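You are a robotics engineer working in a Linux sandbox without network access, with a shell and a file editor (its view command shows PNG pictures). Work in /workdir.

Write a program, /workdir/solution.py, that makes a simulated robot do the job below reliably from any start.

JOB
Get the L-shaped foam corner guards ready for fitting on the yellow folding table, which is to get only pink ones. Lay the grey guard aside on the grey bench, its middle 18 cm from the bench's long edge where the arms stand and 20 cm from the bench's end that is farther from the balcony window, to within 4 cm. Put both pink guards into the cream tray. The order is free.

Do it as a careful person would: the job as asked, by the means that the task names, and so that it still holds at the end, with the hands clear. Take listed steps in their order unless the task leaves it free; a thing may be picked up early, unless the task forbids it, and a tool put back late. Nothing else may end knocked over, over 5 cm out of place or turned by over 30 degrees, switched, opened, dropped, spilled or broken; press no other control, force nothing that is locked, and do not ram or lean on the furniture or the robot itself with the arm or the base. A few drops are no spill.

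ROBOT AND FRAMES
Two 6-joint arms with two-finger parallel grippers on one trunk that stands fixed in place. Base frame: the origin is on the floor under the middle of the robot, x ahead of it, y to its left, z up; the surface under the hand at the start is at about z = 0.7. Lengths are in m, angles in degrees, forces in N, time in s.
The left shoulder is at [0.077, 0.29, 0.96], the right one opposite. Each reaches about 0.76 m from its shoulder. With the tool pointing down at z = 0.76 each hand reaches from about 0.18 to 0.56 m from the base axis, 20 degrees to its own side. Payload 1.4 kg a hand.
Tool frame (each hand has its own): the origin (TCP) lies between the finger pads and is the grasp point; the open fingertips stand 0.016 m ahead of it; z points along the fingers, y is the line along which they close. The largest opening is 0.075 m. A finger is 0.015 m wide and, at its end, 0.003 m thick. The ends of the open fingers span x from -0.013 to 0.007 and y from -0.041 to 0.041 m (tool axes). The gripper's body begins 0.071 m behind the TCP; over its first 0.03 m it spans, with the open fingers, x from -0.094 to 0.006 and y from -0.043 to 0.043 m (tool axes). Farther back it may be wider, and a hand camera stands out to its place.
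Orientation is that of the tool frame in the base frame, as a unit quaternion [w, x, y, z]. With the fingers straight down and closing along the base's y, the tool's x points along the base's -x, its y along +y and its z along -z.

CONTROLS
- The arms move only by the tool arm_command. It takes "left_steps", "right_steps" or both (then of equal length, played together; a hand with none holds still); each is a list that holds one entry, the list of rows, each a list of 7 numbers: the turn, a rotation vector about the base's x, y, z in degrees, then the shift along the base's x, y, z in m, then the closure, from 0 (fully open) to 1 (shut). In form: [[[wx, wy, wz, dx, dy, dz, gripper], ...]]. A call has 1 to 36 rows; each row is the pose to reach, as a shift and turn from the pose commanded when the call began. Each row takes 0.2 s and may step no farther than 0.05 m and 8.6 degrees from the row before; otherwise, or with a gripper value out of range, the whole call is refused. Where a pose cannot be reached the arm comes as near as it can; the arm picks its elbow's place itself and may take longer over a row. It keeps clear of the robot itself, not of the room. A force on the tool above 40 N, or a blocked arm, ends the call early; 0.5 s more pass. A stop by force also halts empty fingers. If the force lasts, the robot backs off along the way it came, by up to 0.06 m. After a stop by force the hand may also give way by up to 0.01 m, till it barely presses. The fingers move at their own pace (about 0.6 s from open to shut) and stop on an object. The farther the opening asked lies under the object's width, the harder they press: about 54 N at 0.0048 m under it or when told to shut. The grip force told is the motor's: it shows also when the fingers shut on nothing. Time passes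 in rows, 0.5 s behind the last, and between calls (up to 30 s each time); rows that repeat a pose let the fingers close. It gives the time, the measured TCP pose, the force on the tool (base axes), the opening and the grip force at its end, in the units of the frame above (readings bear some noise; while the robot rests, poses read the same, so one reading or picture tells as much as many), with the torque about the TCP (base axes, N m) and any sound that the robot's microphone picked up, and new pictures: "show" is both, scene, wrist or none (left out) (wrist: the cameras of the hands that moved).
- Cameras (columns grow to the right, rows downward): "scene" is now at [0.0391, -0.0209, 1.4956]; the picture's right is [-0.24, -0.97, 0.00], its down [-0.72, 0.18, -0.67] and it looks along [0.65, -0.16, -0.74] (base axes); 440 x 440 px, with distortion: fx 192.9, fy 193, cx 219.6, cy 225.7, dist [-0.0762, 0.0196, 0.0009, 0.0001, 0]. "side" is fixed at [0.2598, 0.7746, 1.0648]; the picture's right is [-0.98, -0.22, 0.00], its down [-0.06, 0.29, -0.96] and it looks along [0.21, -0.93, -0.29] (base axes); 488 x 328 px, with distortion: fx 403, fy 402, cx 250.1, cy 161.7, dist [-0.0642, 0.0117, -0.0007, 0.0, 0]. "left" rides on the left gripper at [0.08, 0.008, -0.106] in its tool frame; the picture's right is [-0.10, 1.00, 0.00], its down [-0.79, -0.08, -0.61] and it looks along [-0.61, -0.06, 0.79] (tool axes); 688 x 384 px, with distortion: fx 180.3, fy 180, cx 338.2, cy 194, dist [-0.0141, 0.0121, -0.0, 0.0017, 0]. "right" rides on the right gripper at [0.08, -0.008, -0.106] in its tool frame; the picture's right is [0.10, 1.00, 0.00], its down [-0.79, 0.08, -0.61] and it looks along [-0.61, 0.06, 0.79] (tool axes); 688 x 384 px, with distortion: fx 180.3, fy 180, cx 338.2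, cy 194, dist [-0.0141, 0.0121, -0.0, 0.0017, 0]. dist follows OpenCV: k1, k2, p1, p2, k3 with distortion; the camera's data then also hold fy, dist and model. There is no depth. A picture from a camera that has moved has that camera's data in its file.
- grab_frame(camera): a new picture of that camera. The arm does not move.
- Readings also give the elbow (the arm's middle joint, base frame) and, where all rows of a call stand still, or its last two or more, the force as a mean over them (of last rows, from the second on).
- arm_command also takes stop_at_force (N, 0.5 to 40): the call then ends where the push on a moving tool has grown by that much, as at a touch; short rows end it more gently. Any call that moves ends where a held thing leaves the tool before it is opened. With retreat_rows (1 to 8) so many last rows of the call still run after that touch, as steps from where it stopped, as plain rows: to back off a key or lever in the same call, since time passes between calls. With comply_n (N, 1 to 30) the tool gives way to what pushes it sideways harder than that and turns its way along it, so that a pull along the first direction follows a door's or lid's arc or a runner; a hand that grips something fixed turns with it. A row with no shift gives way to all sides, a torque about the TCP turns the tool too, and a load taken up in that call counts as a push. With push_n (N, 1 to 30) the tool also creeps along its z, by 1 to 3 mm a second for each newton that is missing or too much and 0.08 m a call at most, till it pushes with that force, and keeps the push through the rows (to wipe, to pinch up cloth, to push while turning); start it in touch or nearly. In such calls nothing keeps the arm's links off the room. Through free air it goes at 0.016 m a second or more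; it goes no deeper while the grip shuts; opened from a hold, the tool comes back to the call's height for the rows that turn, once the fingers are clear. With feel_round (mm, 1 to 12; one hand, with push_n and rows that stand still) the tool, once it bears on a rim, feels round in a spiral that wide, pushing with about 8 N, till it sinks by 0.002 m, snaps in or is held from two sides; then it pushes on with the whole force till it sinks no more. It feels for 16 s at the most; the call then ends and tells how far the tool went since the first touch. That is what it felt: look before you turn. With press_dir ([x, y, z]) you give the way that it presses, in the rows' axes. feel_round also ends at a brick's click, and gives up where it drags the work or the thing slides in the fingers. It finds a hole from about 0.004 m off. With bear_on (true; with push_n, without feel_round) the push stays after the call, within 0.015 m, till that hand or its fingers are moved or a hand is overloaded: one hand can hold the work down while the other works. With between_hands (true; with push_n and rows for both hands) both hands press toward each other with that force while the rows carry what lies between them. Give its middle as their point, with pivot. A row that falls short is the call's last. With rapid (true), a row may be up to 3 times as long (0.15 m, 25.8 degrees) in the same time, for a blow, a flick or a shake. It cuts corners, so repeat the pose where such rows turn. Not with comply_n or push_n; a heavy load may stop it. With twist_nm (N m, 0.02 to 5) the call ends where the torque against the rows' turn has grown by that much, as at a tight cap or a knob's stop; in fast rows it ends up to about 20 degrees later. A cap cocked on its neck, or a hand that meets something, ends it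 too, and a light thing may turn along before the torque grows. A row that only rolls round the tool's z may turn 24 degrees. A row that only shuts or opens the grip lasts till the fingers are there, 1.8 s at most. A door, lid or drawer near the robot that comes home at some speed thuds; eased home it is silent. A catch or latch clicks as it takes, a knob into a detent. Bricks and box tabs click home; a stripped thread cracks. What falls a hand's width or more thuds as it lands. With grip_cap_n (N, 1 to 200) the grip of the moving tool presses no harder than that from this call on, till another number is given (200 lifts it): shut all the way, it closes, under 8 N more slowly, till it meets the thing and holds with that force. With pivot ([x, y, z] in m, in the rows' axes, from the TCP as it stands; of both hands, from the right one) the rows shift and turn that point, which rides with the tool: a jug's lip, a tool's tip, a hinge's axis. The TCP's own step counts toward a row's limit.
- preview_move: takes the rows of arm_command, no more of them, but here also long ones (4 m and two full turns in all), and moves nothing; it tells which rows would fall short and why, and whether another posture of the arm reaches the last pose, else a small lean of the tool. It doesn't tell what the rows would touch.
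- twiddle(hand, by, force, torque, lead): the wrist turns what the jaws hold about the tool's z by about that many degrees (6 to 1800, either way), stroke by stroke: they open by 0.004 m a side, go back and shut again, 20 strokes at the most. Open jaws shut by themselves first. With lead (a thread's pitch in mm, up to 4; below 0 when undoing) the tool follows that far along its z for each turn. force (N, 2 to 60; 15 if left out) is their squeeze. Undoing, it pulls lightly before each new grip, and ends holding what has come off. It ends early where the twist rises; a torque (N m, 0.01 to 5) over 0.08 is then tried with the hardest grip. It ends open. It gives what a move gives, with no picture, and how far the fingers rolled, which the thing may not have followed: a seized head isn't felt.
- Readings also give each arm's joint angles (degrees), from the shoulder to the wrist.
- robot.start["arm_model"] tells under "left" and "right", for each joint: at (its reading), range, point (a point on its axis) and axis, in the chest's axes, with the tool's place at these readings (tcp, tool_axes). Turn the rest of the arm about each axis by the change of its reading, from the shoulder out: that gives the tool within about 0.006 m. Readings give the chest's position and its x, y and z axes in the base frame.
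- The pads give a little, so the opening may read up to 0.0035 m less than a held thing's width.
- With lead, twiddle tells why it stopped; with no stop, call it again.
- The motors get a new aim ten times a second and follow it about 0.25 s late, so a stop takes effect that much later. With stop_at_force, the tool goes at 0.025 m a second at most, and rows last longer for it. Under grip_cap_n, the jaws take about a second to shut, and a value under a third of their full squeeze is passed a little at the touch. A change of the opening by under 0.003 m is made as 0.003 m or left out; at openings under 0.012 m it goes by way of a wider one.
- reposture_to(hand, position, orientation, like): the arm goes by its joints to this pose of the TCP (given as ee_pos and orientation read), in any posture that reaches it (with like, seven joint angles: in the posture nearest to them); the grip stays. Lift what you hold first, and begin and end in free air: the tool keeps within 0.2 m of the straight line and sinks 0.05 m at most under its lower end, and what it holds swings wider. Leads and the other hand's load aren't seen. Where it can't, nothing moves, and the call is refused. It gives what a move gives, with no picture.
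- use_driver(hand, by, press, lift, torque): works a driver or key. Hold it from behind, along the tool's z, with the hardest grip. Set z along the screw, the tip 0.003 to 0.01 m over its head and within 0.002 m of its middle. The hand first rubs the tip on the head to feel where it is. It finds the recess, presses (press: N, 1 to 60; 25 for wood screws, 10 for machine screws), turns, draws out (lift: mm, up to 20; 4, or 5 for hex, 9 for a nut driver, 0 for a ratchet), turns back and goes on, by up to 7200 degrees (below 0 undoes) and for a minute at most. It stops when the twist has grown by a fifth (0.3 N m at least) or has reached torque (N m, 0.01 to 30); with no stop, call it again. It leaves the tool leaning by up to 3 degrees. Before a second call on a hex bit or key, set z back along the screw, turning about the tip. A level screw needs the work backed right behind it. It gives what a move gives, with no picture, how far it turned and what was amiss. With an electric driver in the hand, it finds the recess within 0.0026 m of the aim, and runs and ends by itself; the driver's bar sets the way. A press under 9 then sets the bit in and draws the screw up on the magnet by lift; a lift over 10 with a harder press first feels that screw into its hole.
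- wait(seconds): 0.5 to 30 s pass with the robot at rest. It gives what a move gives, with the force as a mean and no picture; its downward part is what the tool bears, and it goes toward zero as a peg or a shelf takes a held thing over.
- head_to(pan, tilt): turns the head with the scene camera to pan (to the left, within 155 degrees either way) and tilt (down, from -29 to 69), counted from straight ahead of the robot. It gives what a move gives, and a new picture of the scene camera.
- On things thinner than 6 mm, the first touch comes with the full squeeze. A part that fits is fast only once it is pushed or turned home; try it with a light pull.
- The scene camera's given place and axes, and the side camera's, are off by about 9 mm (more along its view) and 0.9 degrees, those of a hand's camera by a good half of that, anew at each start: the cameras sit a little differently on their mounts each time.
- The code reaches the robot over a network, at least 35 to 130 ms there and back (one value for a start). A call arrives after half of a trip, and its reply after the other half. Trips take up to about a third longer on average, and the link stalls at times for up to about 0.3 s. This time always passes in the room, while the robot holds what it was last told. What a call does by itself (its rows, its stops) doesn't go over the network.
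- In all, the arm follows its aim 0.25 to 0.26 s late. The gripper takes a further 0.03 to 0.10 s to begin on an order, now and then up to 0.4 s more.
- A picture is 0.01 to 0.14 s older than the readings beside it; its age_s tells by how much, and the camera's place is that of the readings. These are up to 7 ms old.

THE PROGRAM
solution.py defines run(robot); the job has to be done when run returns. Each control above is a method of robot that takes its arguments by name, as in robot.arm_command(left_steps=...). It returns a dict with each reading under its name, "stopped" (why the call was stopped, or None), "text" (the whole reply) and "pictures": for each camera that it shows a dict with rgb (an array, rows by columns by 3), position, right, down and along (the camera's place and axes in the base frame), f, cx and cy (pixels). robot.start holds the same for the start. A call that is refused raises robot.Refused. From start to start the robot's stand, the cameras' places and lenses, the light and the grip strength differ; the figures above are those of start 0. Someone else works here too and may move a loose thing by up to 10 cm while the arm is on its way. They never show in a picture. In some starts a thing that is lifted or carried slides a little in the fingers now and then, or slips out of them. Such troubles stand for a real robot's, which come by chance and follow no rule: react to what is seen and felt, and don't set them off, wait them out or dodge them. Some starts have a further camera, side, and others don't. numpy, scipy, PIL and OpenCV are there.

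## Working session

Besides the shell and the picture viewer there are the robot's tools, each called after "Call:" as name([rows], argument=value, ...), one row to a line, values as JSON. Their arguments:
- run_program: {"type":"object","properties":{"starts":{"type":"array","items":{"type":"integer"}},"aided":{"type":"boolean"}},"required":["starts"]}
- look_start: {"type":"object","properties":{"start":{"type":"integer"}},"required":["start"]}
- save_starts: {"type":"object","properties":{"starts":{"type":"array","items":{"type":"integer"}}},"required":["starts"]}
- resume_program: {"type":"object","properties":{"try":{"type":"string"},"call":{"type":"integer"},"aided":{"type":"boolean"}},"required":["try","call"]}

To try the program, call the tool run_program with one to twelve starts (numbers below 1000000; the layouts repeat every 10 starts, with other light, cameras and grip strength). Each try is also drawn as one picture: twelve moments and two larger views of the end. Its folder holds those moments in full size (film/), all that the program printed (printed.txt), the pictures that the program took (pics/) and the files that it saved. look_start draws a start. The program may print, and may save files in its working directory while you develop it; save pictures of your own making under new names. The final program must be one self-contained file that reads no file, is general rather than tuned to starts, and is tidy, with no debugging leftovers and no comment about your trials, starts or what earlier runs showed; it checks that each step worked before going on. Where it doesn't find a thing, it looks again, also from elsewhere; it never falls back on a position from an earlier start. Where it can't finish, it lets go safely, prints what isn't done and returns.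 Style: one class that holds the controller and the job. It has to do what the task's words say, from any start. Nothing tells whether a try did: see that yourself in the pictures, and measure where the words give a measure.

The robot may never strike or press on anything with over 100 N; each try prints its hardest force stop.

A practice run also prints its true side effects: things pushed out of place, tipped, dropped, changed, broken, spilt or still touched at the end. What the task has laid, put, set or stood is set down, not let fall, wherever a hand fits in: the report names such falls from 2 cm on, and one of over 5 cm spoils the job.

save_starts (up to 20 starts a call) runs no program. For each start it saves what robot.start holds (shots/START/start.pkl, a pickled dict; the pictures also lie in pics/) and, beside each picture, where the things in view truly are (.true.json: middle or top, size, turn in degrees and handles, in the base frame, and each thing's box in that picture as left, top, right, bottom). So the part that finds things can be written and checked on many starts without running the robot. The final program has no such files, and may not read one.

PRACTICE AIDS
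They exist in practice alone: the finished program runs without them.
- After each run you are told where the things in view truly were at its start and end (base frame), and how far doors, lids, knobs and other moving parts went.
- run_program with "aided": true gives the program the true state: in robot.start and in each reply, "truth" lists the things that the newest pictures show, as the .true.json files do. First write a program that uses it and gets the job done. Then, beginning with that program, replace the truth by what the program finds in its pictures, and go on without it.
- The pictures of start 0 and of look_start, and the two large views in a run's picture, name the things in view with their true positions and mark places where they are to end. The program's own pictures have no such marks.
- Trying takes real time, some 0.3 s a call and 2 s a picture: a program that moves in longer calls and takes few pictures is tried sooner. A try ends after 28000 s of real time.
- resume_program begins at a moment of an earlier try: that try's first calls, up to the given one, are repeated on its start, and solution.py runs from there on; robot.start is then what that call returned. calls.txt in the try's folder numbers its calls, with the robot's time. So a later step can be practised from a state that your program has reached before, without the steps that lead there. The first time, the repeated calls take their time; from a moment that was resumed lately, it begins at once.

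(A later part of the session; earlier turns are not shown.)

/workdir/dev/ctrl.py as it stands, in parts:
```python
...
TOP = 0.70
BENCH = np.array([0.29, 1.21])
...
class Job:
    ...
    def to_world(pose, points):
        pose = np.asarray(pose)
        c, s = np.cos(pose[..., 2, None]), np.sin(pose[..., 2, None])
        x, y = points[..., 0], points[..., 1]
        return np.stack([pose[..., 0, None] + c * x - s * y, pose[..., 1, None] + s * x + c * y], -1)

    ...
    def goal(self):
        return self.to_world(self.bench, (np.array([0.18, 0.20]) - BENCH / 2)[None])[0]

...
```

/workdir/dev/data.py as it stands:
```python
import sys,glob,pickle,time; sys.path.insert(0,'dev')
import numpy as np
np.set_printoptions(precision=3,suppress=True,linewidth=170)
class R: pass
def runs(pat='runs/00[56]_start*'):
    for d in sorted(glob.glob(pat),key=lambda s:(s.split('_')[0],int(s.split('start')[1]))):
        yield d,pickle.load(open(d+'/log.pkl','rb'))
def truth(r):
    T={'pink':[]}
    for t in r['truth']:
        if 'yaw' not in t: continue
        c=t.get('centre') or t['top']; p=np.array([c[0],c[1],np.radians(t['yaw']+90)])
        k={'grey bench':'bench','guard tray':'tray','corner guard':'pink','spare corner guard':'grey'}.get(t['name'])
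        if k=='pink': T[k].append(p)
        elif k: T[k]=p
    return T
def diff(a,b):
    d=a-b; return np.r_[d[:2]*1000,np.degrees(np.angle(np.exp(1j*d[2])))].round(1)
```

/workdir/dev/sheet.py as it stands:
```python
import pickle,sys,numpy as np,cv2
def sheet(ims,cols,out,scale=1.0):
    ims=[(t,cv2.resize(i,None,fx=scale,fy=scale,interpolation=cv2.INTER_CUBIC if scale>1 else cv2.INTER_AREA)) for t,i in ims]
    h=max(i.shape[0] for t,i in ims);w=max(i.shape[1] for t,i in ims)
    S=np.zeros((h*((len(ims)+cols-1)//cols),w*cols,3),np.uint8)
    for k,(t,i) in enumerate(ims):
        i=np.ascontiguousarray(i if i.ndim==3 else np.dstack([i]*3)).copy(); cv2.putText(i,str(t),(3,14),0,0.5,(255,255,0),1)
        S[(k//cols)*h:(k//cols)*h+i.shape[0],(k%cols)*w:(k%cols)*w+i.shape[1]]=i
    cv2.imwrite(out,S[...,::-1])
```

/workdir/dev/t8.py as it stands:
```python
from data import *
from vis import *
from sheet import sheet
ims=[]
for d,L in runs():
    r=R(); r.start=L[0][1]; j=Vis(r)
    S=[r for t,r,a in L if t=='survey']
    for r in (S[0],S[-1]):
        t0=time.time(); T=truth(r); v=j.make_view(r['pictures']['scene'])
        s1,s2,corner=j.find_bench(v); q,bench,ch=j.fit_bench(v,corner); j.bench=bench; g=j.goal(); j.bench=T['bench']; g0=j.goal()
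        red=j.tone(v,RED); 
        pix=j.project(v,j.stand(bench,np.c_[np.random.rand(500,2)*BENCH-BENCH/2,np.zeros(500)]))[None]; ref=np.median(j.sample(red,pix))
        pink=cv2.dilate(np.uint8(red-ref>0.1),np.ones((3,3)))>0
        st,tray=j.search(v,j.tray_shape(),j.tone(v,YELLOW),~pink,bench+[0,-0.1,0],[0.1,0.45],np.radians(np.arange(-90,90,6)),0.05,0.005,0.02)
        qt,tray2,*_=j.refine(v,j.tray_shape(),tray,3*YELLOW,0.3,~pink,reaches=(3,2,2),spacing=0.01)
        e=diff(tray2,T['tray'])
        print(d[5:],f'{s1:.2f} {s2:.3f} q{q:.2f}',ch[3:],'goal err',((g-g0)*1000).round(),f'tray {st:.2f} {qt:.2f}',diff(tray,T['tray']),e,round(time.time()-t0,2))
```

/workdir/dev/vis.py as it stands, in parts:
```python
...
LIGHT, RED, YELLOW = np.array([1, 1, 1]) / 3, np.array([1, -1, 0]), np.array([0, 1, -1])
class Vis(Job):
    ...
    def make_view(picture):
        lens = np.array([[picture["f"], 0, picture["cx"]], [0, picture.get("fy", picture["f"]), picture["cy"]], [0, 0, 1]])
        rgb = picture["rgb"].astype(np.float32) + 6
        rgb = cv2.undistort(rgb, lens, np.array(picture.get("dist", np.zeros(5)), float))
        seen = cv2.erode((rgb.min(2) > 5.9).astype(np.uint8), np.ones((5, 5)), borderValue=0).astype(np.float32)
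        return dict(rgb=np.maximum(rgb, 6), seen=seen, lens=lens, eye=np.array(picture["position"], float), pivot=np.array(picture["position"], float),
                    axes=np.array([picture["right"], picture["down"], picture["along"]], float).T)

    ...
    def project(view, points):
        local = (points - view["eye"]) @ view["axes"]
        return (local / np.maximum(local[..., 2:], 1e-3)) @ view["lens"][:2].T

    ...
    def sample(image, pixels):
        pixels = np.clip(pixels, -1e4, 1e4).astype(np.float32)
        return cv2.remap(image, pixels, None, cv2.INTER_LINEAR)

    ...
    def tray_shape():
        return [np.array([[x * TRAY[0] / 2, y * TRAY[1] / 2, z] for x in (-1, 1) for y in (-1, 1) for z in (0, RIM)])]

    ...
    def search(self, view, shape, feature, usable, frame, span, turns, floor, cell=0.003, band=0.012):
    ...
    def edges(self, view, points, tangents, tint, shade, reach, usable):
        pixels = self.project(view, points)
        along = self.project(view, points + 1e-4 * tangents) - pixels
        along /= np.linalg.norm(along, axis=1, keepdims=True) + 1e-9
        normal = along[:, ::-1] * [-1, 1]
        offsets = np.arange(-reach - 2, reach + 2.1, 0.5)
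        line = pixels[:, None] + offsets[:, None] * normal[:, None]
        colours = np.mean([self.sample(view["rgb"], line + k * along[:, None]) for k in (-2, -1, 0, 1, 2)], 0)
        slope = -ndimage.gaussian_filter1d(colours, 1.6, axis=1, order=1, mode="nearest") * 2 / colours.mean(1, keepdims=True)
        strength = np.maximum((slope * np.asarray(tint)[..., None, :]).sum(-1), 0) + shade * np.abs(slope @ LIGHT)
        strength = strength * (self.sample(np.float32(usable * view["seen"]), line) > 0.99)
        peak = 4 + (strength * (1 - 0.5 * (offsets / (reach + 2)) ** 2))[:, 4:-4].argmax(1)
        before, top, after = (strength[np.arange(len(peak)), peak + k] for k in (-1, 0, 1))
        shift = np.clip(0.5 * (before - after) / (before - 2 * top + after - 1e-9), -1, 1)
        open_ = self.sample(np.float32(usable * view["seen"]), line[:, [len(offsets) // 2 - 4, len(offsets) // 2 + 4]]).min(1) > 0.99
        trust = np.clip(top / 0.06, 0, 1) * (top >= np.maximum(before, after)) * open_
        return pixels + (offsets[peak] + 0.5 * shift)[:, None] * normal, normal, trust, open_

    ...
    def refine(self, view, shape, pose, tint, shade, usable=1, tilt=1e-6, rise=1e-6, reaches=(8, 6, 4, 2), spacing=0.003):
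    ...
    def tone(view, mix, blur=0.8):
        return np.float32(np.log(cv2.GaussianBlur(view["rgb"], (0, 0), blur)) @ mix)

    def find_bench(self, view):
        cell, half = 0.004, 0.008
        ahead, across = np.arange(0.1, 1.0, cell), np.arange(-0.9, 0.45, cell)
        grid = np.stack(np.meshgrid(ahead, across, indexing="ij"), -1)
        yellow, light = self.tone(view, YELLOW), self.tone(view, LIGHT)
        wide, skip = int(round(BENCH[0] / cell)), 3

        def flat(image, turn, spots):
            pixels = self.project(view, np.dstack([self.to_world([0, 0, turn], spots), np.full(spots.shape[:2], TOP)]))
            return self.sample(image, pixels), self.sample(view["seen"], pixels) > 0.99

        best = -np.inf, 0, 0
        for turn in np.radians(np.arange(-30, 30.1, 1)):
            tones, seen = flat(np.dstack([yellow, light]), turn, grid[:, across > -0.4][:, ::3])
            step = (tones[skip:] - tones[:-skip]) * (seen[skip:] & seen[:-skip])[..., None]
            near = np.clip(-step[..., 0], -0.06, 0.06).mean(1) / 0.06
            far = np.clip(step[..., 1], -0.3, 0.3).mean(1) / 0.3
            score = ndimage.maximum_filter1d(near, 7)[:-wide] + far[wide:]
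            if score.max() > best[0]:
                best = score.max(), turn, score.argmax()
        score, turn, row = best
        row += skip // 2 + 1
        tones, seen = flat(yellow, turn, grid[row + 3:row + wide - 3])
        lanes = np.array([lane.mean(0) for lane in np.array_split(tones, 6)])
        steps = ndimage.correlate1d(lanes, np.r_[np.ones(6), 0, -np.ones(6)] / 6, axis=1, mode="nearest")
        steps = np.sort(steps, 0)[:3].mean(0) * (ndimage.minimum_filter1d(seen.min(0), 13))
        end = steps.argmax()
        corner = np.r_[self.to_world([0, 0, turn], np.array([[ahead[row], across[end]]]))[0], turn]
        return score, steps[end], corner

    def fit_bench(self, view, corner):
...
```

View /workdir/view/s.png

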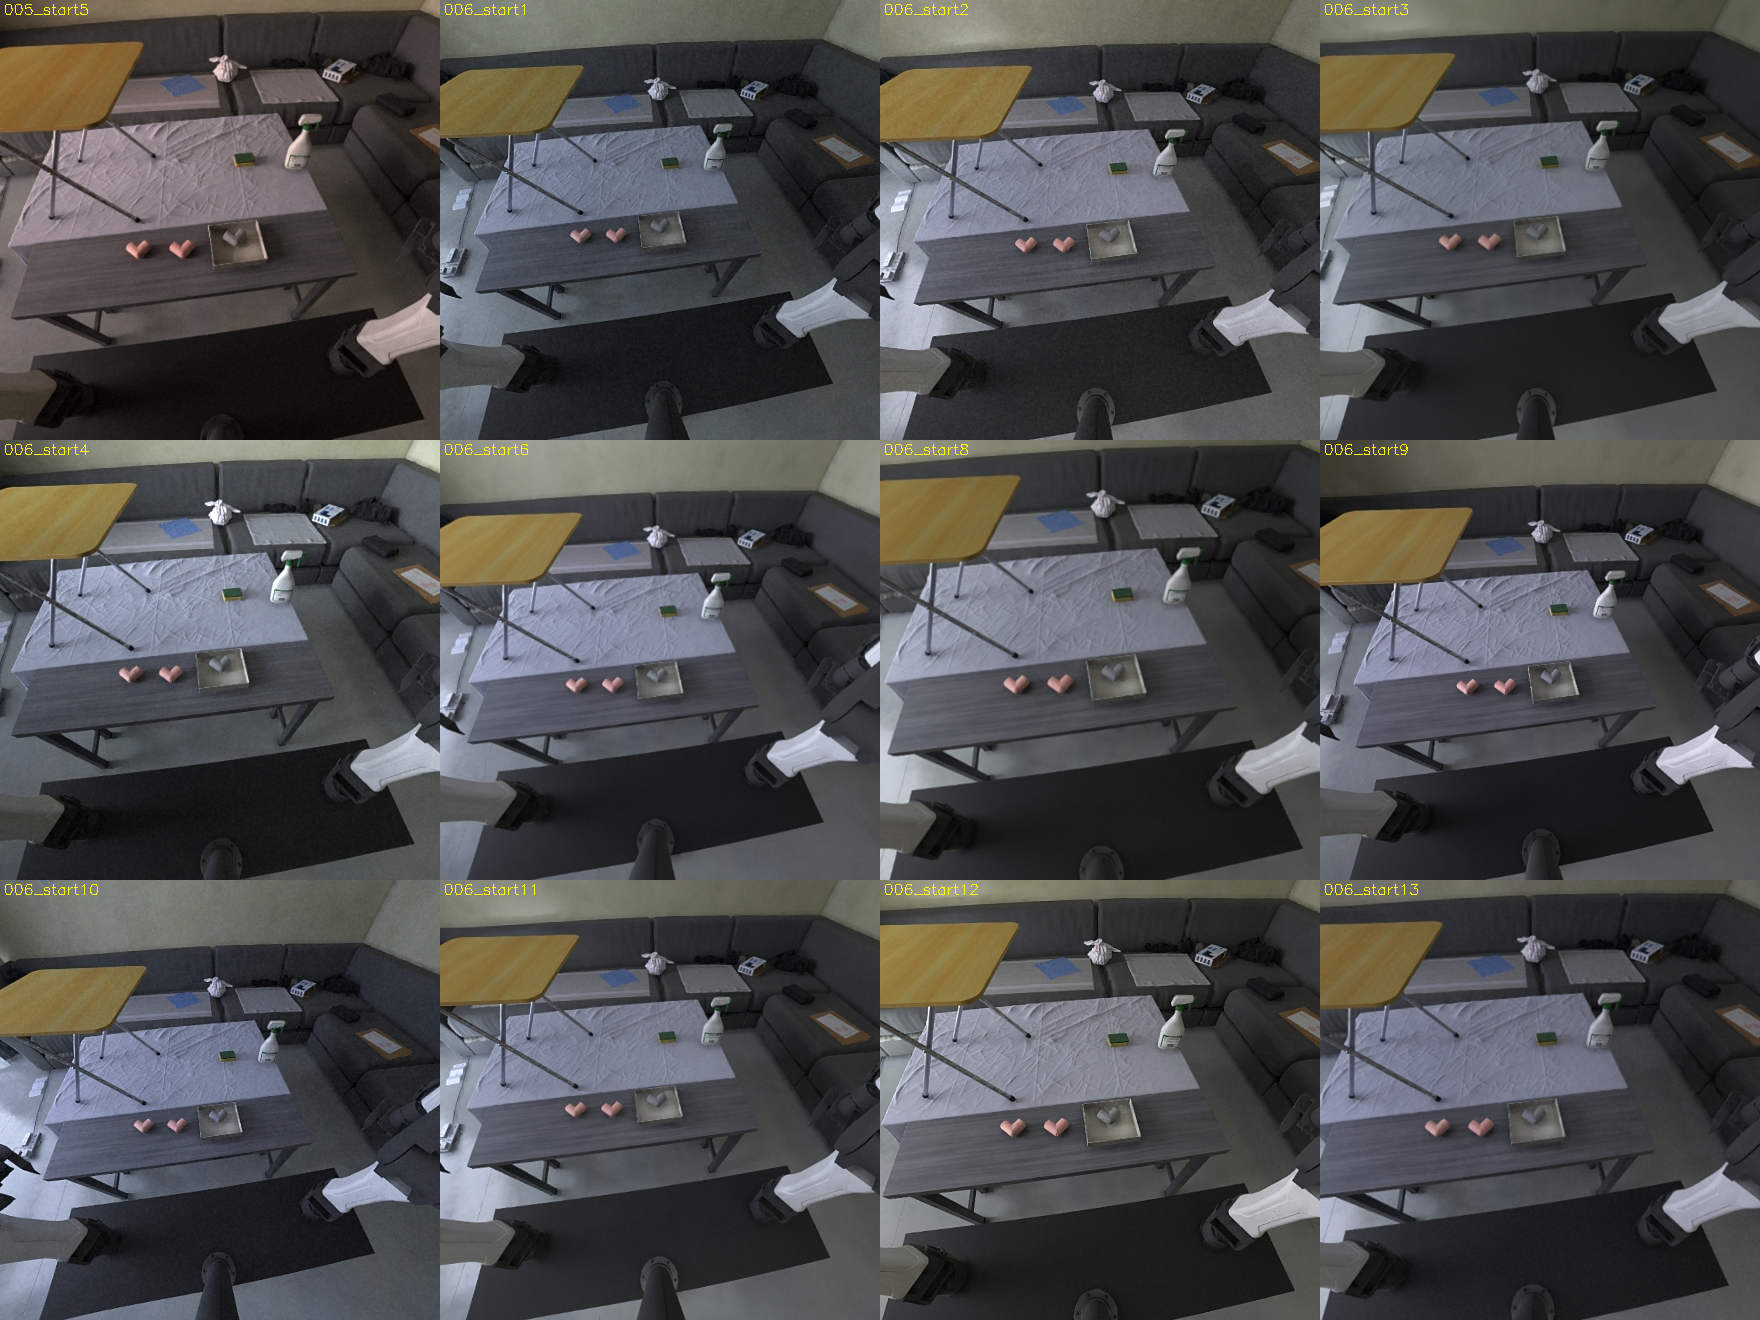

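```bash
cd /workdir && sed -i 's|/ colours.mean(1, keepdims=True)|/ (colours.mean(1, keepdims=True) + 1)|' dev/vis.py && python3 dev/t8.py && cat > dev/t9.py <<'E'
from data import *
from vis import *
from sheet import sheet
ims=[]
for d,L in runs('runs/005*'):
    r=R(); r.start=L[0][1]; j=Vis(r)
    S=[r for t,r,a in L if t=='survey']
    for r in (S[0],S[-1]):
        print(truth(r))
        v=j.make_view(r['pictures']['scene'])
        ims.append((d[5:],np.uint8(v['rgb'][180:330,100:380].clip(0,255))))
        y=j.tone(v,YELLOW); ims.append(('y',np.uint8(np.clip(128+600*(y-np.median(y)),0,255))[180:330,100:380]))
sheet(ims,2,'view/s.png',3.0)
E
python3 dev/t9.py
```

```text
005_start5 1.57 0.080 q0.95 [-0.003 -0.001 -0.009] goal err [-10.  -1.] tray 0.63 0.46 [-9.6  9.  -0.1] [-5.1  6.1 -1.6] 0.18
005_start5 1.59 0.089 q0.96 [-0.003  0.004 -0.009] goal err [-10.  -2.] tray 0.67 0.58 [-14.9 -81.5  -0.1] [ -6.9 -77.2  -1. ] 0.17
006_start1 1.45 0.059 q0.97 [-0.002  0.001 -0.01 ] goal err [ 2. -5.] tray 0.71 0.90 [ -4.6 -10.    0.3] [-0.1 -7.3  0.7] 0.16
006_start1 1.40 0.045 q0.92 [-0.003 -0.001 -0.008] goal err [ 2. -5.] tray 0.70 0.94 [-3.7 -6.5  0.3] [-0.6 -6.9 -0.3] 0.16
006_start2 1.42 0.057 q0.95 [ 0.003  0.001 -0.001] goal err [-6. 12.] tray 0.74 0.81 [-4.1  6.8 -0.3] [-0.   9.3 -0.4] 0.16
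006_start2 1.35 0.051 q0.95 [ 0.002 -0.007  0.001] goal err [-6. 12.] tray 0.75 0.81 [-6.   7.1 -0.3] [-2.7  9.8  0. ] 0.17
006_start3 1.32 0.052 q0.89 [0.035 0.001 0.013] goal err [ 16. 525.] tray 0.25 0.40 [-12.9 859.9 -36.1] [-10.2 877.  -42.4] 0.16
006_start3 1.29 0.049 q0.92 [ 0.035 -0.     0.01 ] goal err [14. -1.] tray 0.79 0.67 [18.8  5.5 -0.1] [16.3  4.5 -0.2] 0.15
006_start4 1.47 0.077 q0.98 [ 0.006  0.004 -0.004] goal err [  6. -10.] tray 0.69 0.91 [ 7.4 -4.6 -0.3] [ 8.  -6.9 -0.7] 0.16
006_start4 1.54 0.070 q0.96 [ 0.005  0.004 -0.004] goal err [ 6. -9.] tray 0.66 0.91 [ 6.3 -9.2 -0.3] [ 8.1 -7.7 -1.1] 0.17
006_start6 1.52 0.057 q0.92 [-0.003  0.001 -0.002] goal err [ 2. 16.] tray 0.73 0.71 [ 2.6  6.4 -0.1] [ 5.1 12.2 -0.4] 0.17
006_start6 1.53 0.060 q0.98 [-0.003  0.    -0.001] goal err [ 2. 15.] tray 0.79 0.75 [ 4.6  5.2 -0.1] [ 5.1 11.4 -0.7] 0.17
006_start8 1.44 0.070 q0.96 [ 0.009 -0.006 -0.007] goal err [15. -3.] tray 0.72 0.76 [13.4 -3.2  0.3] [14.5 -4.4 -0.8] 0.17
006_start8 1.45 0.073 q0.96 [ 0.009 -0.001 -0.007] goal err [15. -3.] tray 0.76 0.86 [14.6 -6.8  1.3] [15.6 -5.  -1.2] 0.17
006_start9 1.57 0.070 q0.96 [-0.01  -0.001 -0.001] goal err [-9. 14.] tray 0.72 0.92 [-14.9   3.5   0.2] [-10.    5.9   0. ] 0.17
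006_start9 1.59 0.068 q0.98 [-0.011 -0.003  0.   ] goal err [-9. 14.] tray 0.74 0.96 [-15.9   3.2   1.1] [-10.8   6.6   0.6] 0.17
006_start10 1.59 0.050 q0.95 [ 0.008 -0.004 -0.002] goal err [-6. 11.] tray 0.73 0.77 [-9.1  6.1  0.6] [-1.4 11.4  0.4] 0.17
006_start10 1.58 0.049 q0.94 [ 0.005 -0.008 -0.002] goal err [-6. 11.] tray 0.80 1.00 [-8.2  5.3 -0.4] [-8.  10.4 -0.2] 0.17
006_start11 1.15 0.051 q0.58 [-0.005  0.002 -0.001] goal err [ 41. 522.] tray 0.40 0.44 [  2.3 886.7 -41.7] [  4.9 893.1 -44.7] 0.17
006_start11 1.19 0.046 q0.58 [-0.006 -0.002 -0.008] goal err [ 41. 520.] tray 0.40 0.48 [ -3.4 893.4 -40.9] [  0.1 898.7 -42.9] 0.19
006_start12 1.45 0.065 q0.97 [-0.006  0.004  0.007] goal err [ 1. 23.] tray 0.73 0.87 [-0.7 17.7  0.3] [ 0.3 17.3  0.4] 0.19
006_start12 1.47 0.060 q0.97 [-0.007  0.006  0.007] goal err [ 1. 23.] tray 0.73 0.98 [-2.6 16.9  0.3] [-0.6 17.9  0.2] 0.2
006_start13 1.43 0.054 q0.93 [-0.017  0.003  0.001] goal err [10. 34.] tray 0.76 0.90 [ 3.4 18.4  0.4] [ 7.4 22.4  0.5] 0.2
006_start13 1.41 0.052 q0.95 [-0.017 -0.001  0.002] goal err [10. 33.] tray 0.79 0.87 [ 3.3 18.3  0.4] [ 7.8 22.4  0.4] 0.2
006_start14 1.38 0.054 q0.96 [ 0.    -0.003 -0.002] goal err [-2. -0.] tray 0.73 0.96 [-0.6 -5.4 -0.3] [ 0.1 -3.1 -0.7] 0.2
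006_start14 1.36 0.059 q0.95 [ 0.     0.004 -0.001] goal err [-2. -2.] tray 0.78 0.89 [-1.6 -6.7 -0.3] [ 0.1 -2.6 -0.5] 0.2
{'pink': [array([0.492, 0.07 , 0.   ]), array([0.512, 0.23 , 0.   ])], 'grey': array([ 0.512, -0.13 ,  0.   ]), 'bench': array([0.465, 0.055, 0.   ]), 'tray': array([ 0.49, -0.13,  0.  ])}
{'pink': [array([ 0.46 , -0.081, -0.646]), array([ 0.502, -0.145, -0.227])], 'grey': array([ 0.501, -0.344, -0.192]), 'bench': array([0.465, 0.055, 0.   ]), 'tray': array([ 0.49, -0.13,  0.  ])}
```

View /workdir/view/s.png

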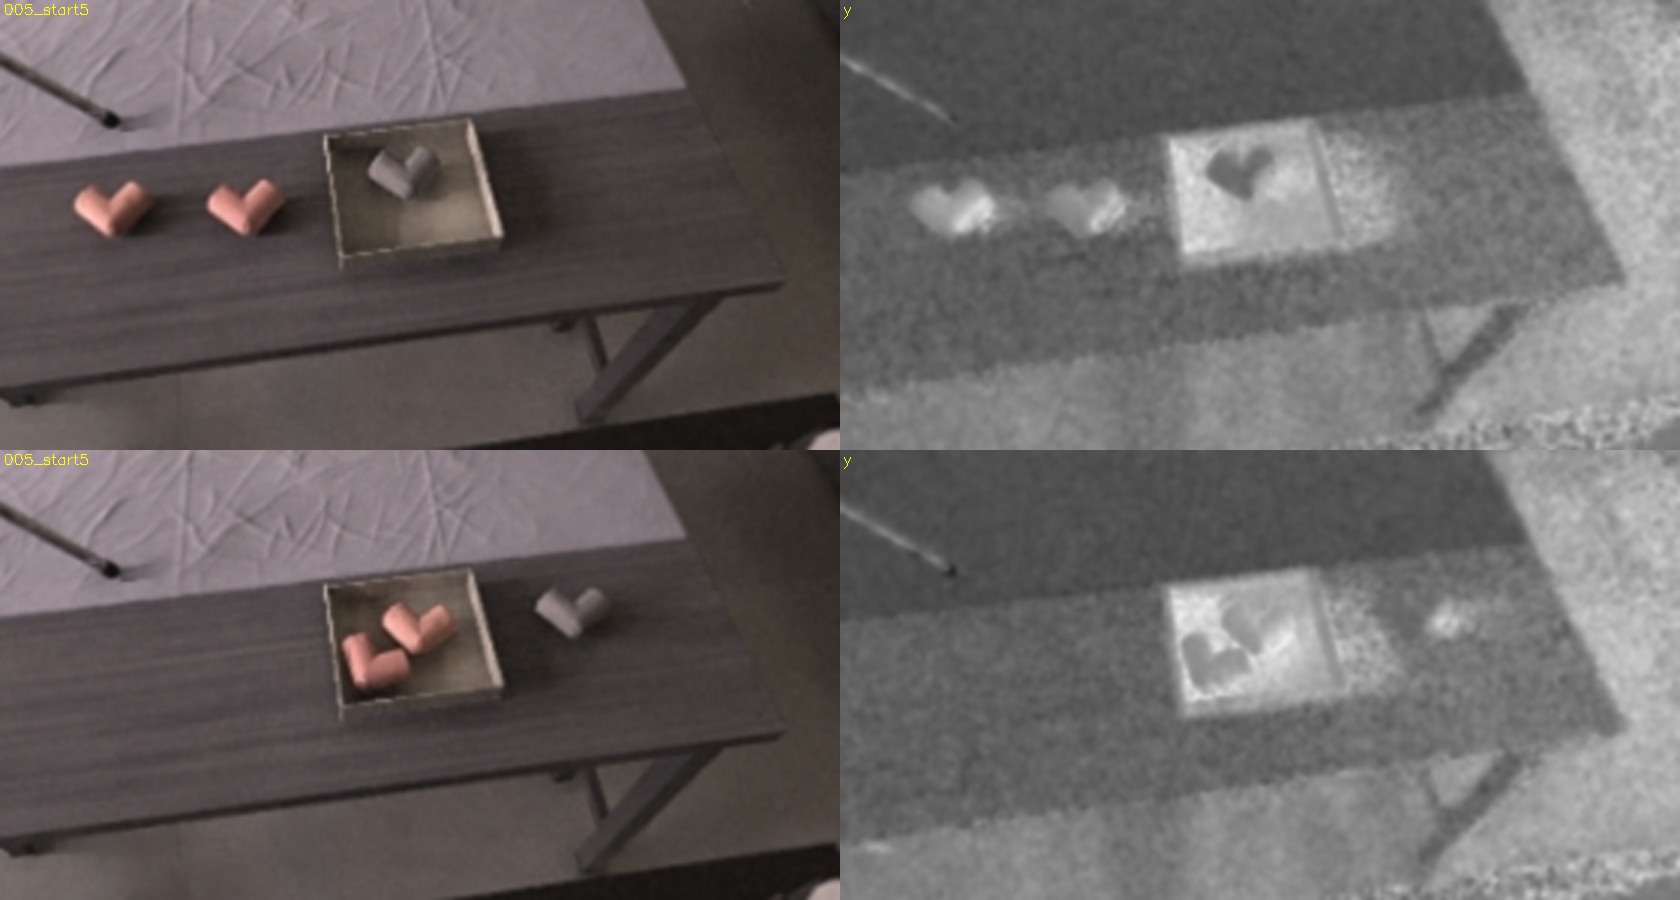

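```bash
cd /workdir && cat > dev/t9.py <<'E'
from data import *
from vis import *
from sheet import sheet
ims=[]
for d,L in runs():
    if d[5:] not in ('005_start5','006_start3','006_start11','006_start13','006_start10'): continue
    r=R(); r.start=L[0][1]; j=Vis(r)
    S=[r for t,r,a in L if t=='survey']
    for r in (S[1],):
        v=j.make_view(r['pictures']['scene'])
        X,Y=np.meshgrid(np.arange(0.78,0.22,-0.003),np.arange(0.9,-0.8,-0.003),indexing='ij')
        pix=j.project(v,np.dstack([X,Y,0*X+TOP]))
        rgb=j.sample(v['rgb'],pix)
        ims.append((d[5:],np.uint8((rgb*1.5).clip(0,255))))
        y=j.sample(j.tone(v,YELLOW),pix); ref=np.median(y[70:140,100:400]); ims.append(('y',np.uint8(np.clip(100+800*(y-ref),0,255))))
        l=j.sample(j.tone(v,LIGHT),pix); lr=np.median(l[70:140,100:400])
        ims.append(('lin',np.uint8(np.clip(100+800*(y-ref)*np.exp(l-lr),0,255))))
sheet(ims,3,'view/s.png',1.1)
E
python3 dev/t9.py
```

```text
(no output)
```

View /workdir/view/s.png

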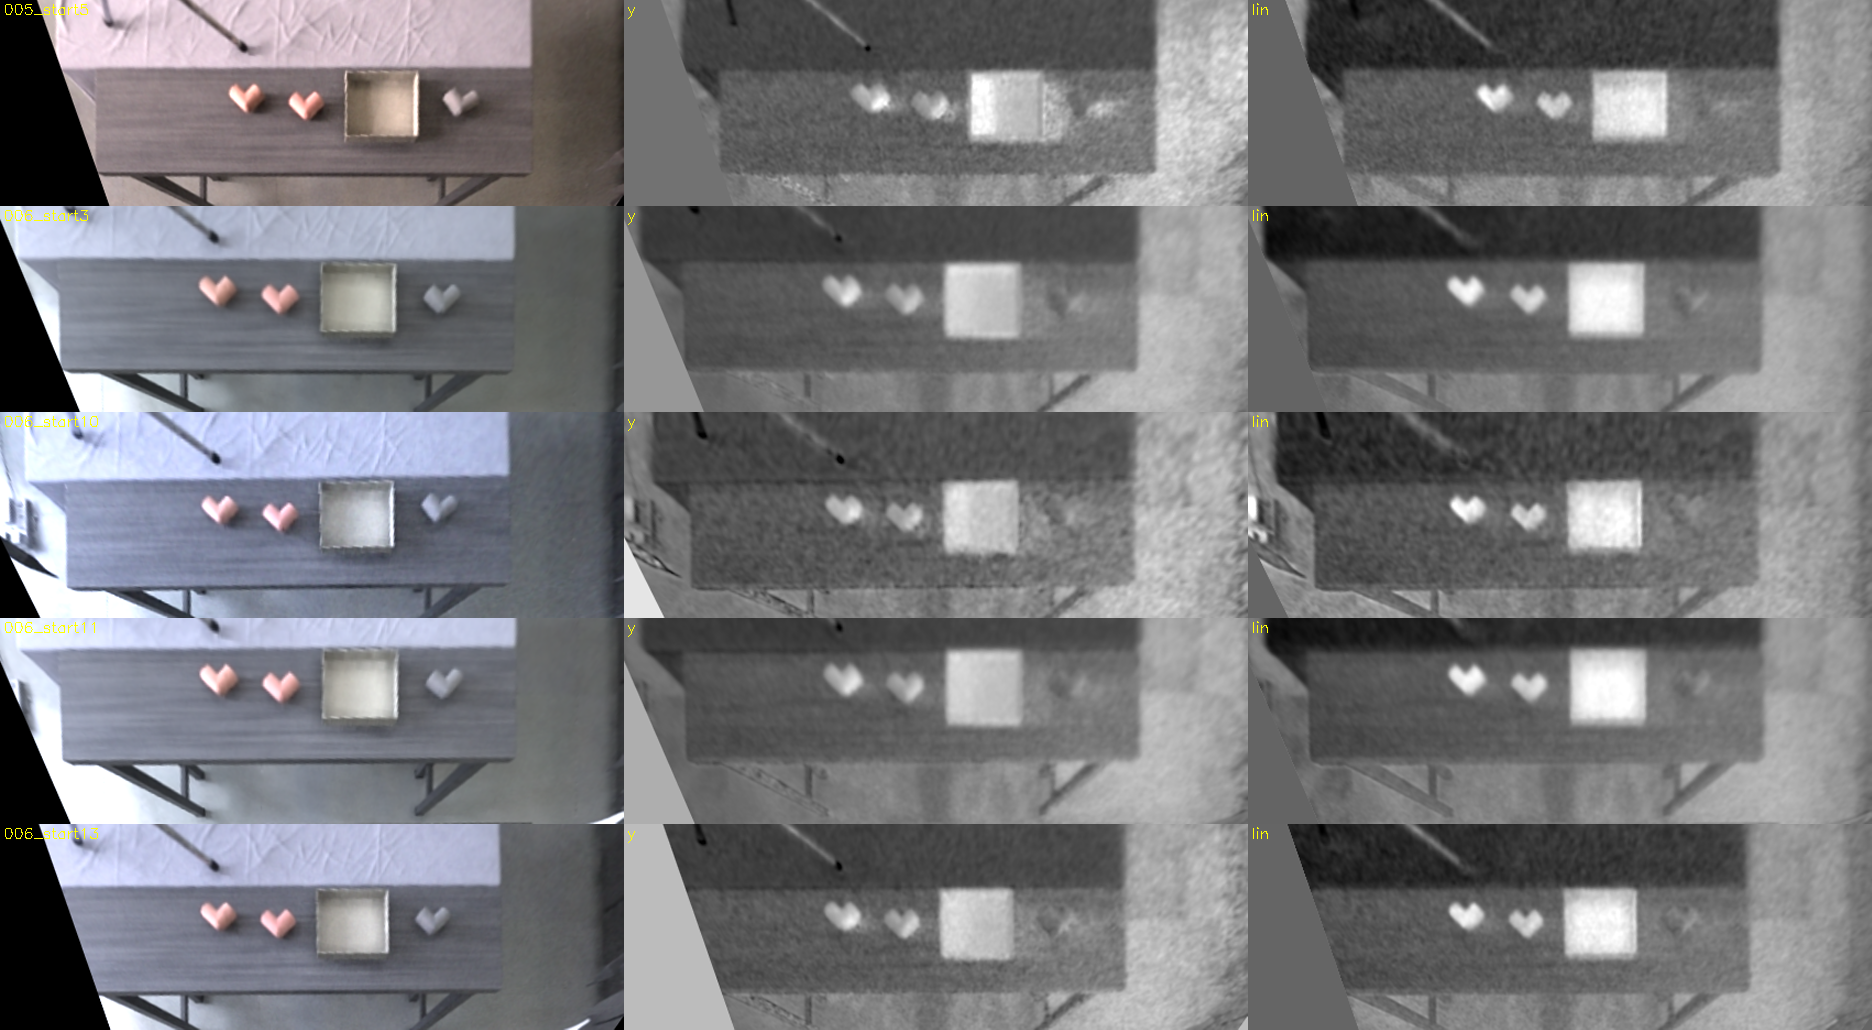

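```bash
cd /workdir && python3 - <<'E'
s=open('dev/vis.py').read()
s=s.replace('''        lanes = np.array([lane.mean(0) for lane in np.array_split(tones, 6)])
        steps = ndimage.correlate1d(lanes, np.r_[np.ones(6), 0, -np.ones(6)] / 6, axis=1, mode="nearest")
        steps = np.sort(steps, 0)[:3].mean(0) * (ndimage.minimum_filter1d(seen.min(0), 13))
''','''        lanes = np.array([lane.mean(0) for lane in np.array_split(tones, 8)])
        steps = np.mean([ndimage.correlate1d(lanes, np.r_[np.ones(n), 0, -np.ones(n)] / n, axis=1, mode="nearest") for n in (5, 30)], 0)
        steps = np.sort(steps, 0)[:2].mean(0) * (ndimage.minimum_filter1d(seen.min(0), 61))
''')
s=s.replace('''    def find_bench(self, view):''','''    def balance(self, view, usable=1):
        spots = np.stack(np.meshgrid(*[np.linspace(-0.45, 0.45, n) * size for n, size in zip((25, 100), BENCH)]), -1)
        pixels = self.project(view, np.dstack([self.to_world(self.bench, spots), np.full(spots.shape[:2], TOP)]))
        shown = self.sample(np.float32(usable * view["seen"]), pixels) > 0.99
        smooth = cv2.GaussianBlur(view["rgb"], (0, 0), 0.8)
        level = np.median(self.sample(cv2.GaussianBlur(view["rgb"], (0, 0), 2), pixels)[shown], 0) if shown.any() else smooth.mean((0, 1))
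        view["tint"] = smooth / level
        view["red"] = np.float32(np.log(view["tint"]) @ RED)
        view["cream"] = np.float32(view["tint"] @ YELLOW)
        view["yellow"] = np.float32(np.log(view["tint"]) @ YELLOW)
        view["light"] = np.float32(np.log(view["tint"]) @ LIGHT)

    def find_bench(self, view):''')
open('dev/vis.py','w').write(s)
E
cat > dev/t8.py <<'E'
from data import *
from vis import *
from sheet import sheet
ims=[]
for d,L in runs():
    r=R(); r.start=L[0][1]; j=Vis(r)
    S=[r for t,r,a in L if t=='survey']
    for r in (S[0],S[-1]):
        t0=time.time(); T=truth(r); v=j.make_view(r['pictures']['scene'])
        s1,s2,corner=j.find_bench(v); q,bench,ch=j.fit_bench(v,corner); j.bench=T['bench']; g0=j.goal(); j.bench=bench; g=j.goal()
        j.balance(v)
        pink=cv2.dilate(np.uint8(v['red']>0.13),np.ones((3,3)))>0
        st,tray=j.search(v,j.tray_shape(),v['cream'].clip(-0.05,0.15),~pink,bench+[0,-0.1,0],[0.1,0.45],np.radians(np.arange(-90,90,6)),0.05,0.005,0.02)
        qt,tray2,*_=j.refine(v,j.tray_shape(),tray,3*YELLOW+0.5*LIGHT,0,~pink,reaches=(3,2,2),spacing=0.01)
        e=diff(tray2,T['tray'])
        print(d[5:],f'{s1:.2f} {s2:.3f} q{q:.2f}',ch[3:],'goal err',((g-g0)*1000).round(),f'tray {st:.2f} {qt:.2f}',diff(tray,T['tray']),e,round(time.time()-t0,2))
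E
python3 dev/t8.py
```

```text
005_start5 1.57 0.082 q0.92 [-0.003 -0.002 -0.009] goal err [-10.  -1.] tray 0.74 0.91 [-9.6 -5.8 -0.1] [-10.7  -3.4  -0.1] 0.16
005_start5 1.59 0.079 q0.96 [-0.003  0.004 -0.009] goal err [-10.  -2.] tray 0.79 0.98 [-9.8 -6.5 -0.1] [-10.8  -3.5  -0.3] 0.16
006_start1 1.45 0.060 q0.96 [-0.002  0.002 -0.011] goal err [ 2. -5.] tray 0.75 0.97 [ -4.6 -10.    0.3] [-1.4 -7.1  0.5] 0.16
006_start1 1.40 0.051 q0.91 [-0.003 -0.001 -0.008] goal err [ 2. -5.] tray 0.77 0.94 [ -3.7 -11.2   0.3] [-1.3 -6.8 -0.2] 0.15
006_start2 1.42 0.051 q0.96 [ 0.003  0.002 -0.001] goal err [-6. 11.] tray 0.78 0.91 [-4.  11.3 -0.3] [-3.9  9.9 -0.1] 0.13
006_start2 1.35 0.050 q0.95 [ 0.002 -0.007  0.001] goal err [-6. 12.] tray 0.81 0.91 [-6.   7.1 -0.3] [-4.8  9.9 -0.3] 0.12
006_start3 1.32 0.050 q0.92 [ 0.035 -0.008  0.01 ] goal err [14.  0.] tray 0.76 0.75 [19.8  5.2 -0.1] [26.3  6.3 -1.2] 0.13
006_start3 1.29 0.049 q0.92 [ 0.035 -0.     0.01 ] goal err [14. -1.] tray 0.81 0.83 [18.8  0.5 -0.1] [19.3  4.3 -0.4] 0.14
006_start4 1.47 0.073 q0.98 [ 0.006  0.004 -0.004] goal err [  6. -10.] tray 0.73 0.90 [ 7.4 -9.6 -0.3] [ 6.7 -6.7 -0.6] 0.13
006_start4 1.54 0.062 q0.96 [ 0.005  0.004 -0.004] goal err [ 6. -9.] tray 0.74 0.92 [ 6.3 -9.2 -0.3] [ 6.8 -6.4 -0.3] 0.12
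006_start6 1.52 0.057 q0.92 [-0.003  0.001 -0.002] goal err [ 2. 16.] tray 0.76 0.82 [ 2.6  6.4 -0.1] [ 1.1 12.5 -0.5] 0.12
006_start6 1.53 0.057 q0.98 [-0.003  0.    -0.001] goal err [ 2. 15.] tray 0.80 0.77 [ 4.6  5.2 -0.1] [ 2.5 11.8 -1.2] 0.12
006_start8 1.44 0.065 q0.96 [ 0.009 -0.006 -0.007] goal err [15. -3.] tray 0.74 0.92 [13.4 -3.2  0.3] [14.7 -3.2  0.1] 0.14
006_start8 1.45 0.067 q0.96 [ 0.009 -0.001 -0.007] goal err [15. -3.] tray 0.78 0.91 [14.5 -1.8  1.3] [14.9 -2.6  0.2] 0.13
006_start9 1.57 0.069 q0.96 [-0.01  -0.001 -0.001] goal err [-9. 14.] tray 0.76 0.95 [-14.9   3.5   0.2] [-11.5   6.    0. ] 0.13
006_start9 1.59 0.064 q0.98 [-0.011 -0.003  0.   ] goal err [-9. 14.] tray 0.79 0.92 [-15.9   3.2   1.1] [-11.7   6.7   0.5] 0.12
006_start10 1.59 0.053 q0.95 [ 0.008 -0.004 -0.002] goal err [-6. 11.] tray 0.76 0.73 [-9.1  6.3  0.6] [-6.3 11.5  0.3] 0.13
006_start10 1.58 0.049 q0.94 [ 0.005 -0.008 -0.002] goal err [-6. 11.] tray 0.82 0.70 [-8.2  5.3 -0.4] [-6.7 10.9 -1.2] 0.14
006_start11 1.15 0.047 q0.59 [-0.001 -0.005 -0.004] goal err [43. -5.] tray 0.71 0.71 [36.8 -0.3  0.3] [41.7  2.5 -0.8] 0.13
006_start11 1.19 0.041 q0.94 [ 0.037 -0.002  0.011] goal err [30. -5.] tray 0.77 0.66 [34.5  2.8  1.4] [32.3  1.4  1.8] 0.12
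006_start12 1.45 0.061 q0.97 [-0.006  0.004  0.007] goal err [ 1. 23.] tray 0.77 0.96 [-0.7 17.8  0.3] [-0.6 18.   0.3] 0.12
006_start12 1.47 0.052 q0.97 [-0.007  0.006  0.007] goal err [ 1. 23.] tray 0.81 0.88 [-2.6 16.9  0.3] [-1.1 18.2  0.1] 0.16
006_start13 1.43 0.049 q0.93 [-0.017  0.003  0.001] goal err [10. 34.] tray 0.78 0.89 [ 3.4 18.4  0.4] [ 5.7 22.4  0.3] 0.15
006_start13 1.41 0.051 q0.96 [-0.017 -0.     0.002] goal err [10. 33.] tray 0.79 0.95 [ 3.3 18.3  0.4] [ 6.5 22.6  0.2] 0.14
006_start14 1.38 0.052 q0.96 [ 0.    -0.003 -0.002] goal err [-2. -0.] tray 0.77 0.93 [-0.6 -5.4 -0.3] [-1.5 -2.7 -0.7] 0.14
006_start14 1.36 0.054 q0.95 [ 0.     0.004 -0.001] goal err [-2. -2.] tray 0.80 0.94 [-1.6 -6.7 -0.3] [-0.9 -2.2 -0.6] 0.15
```

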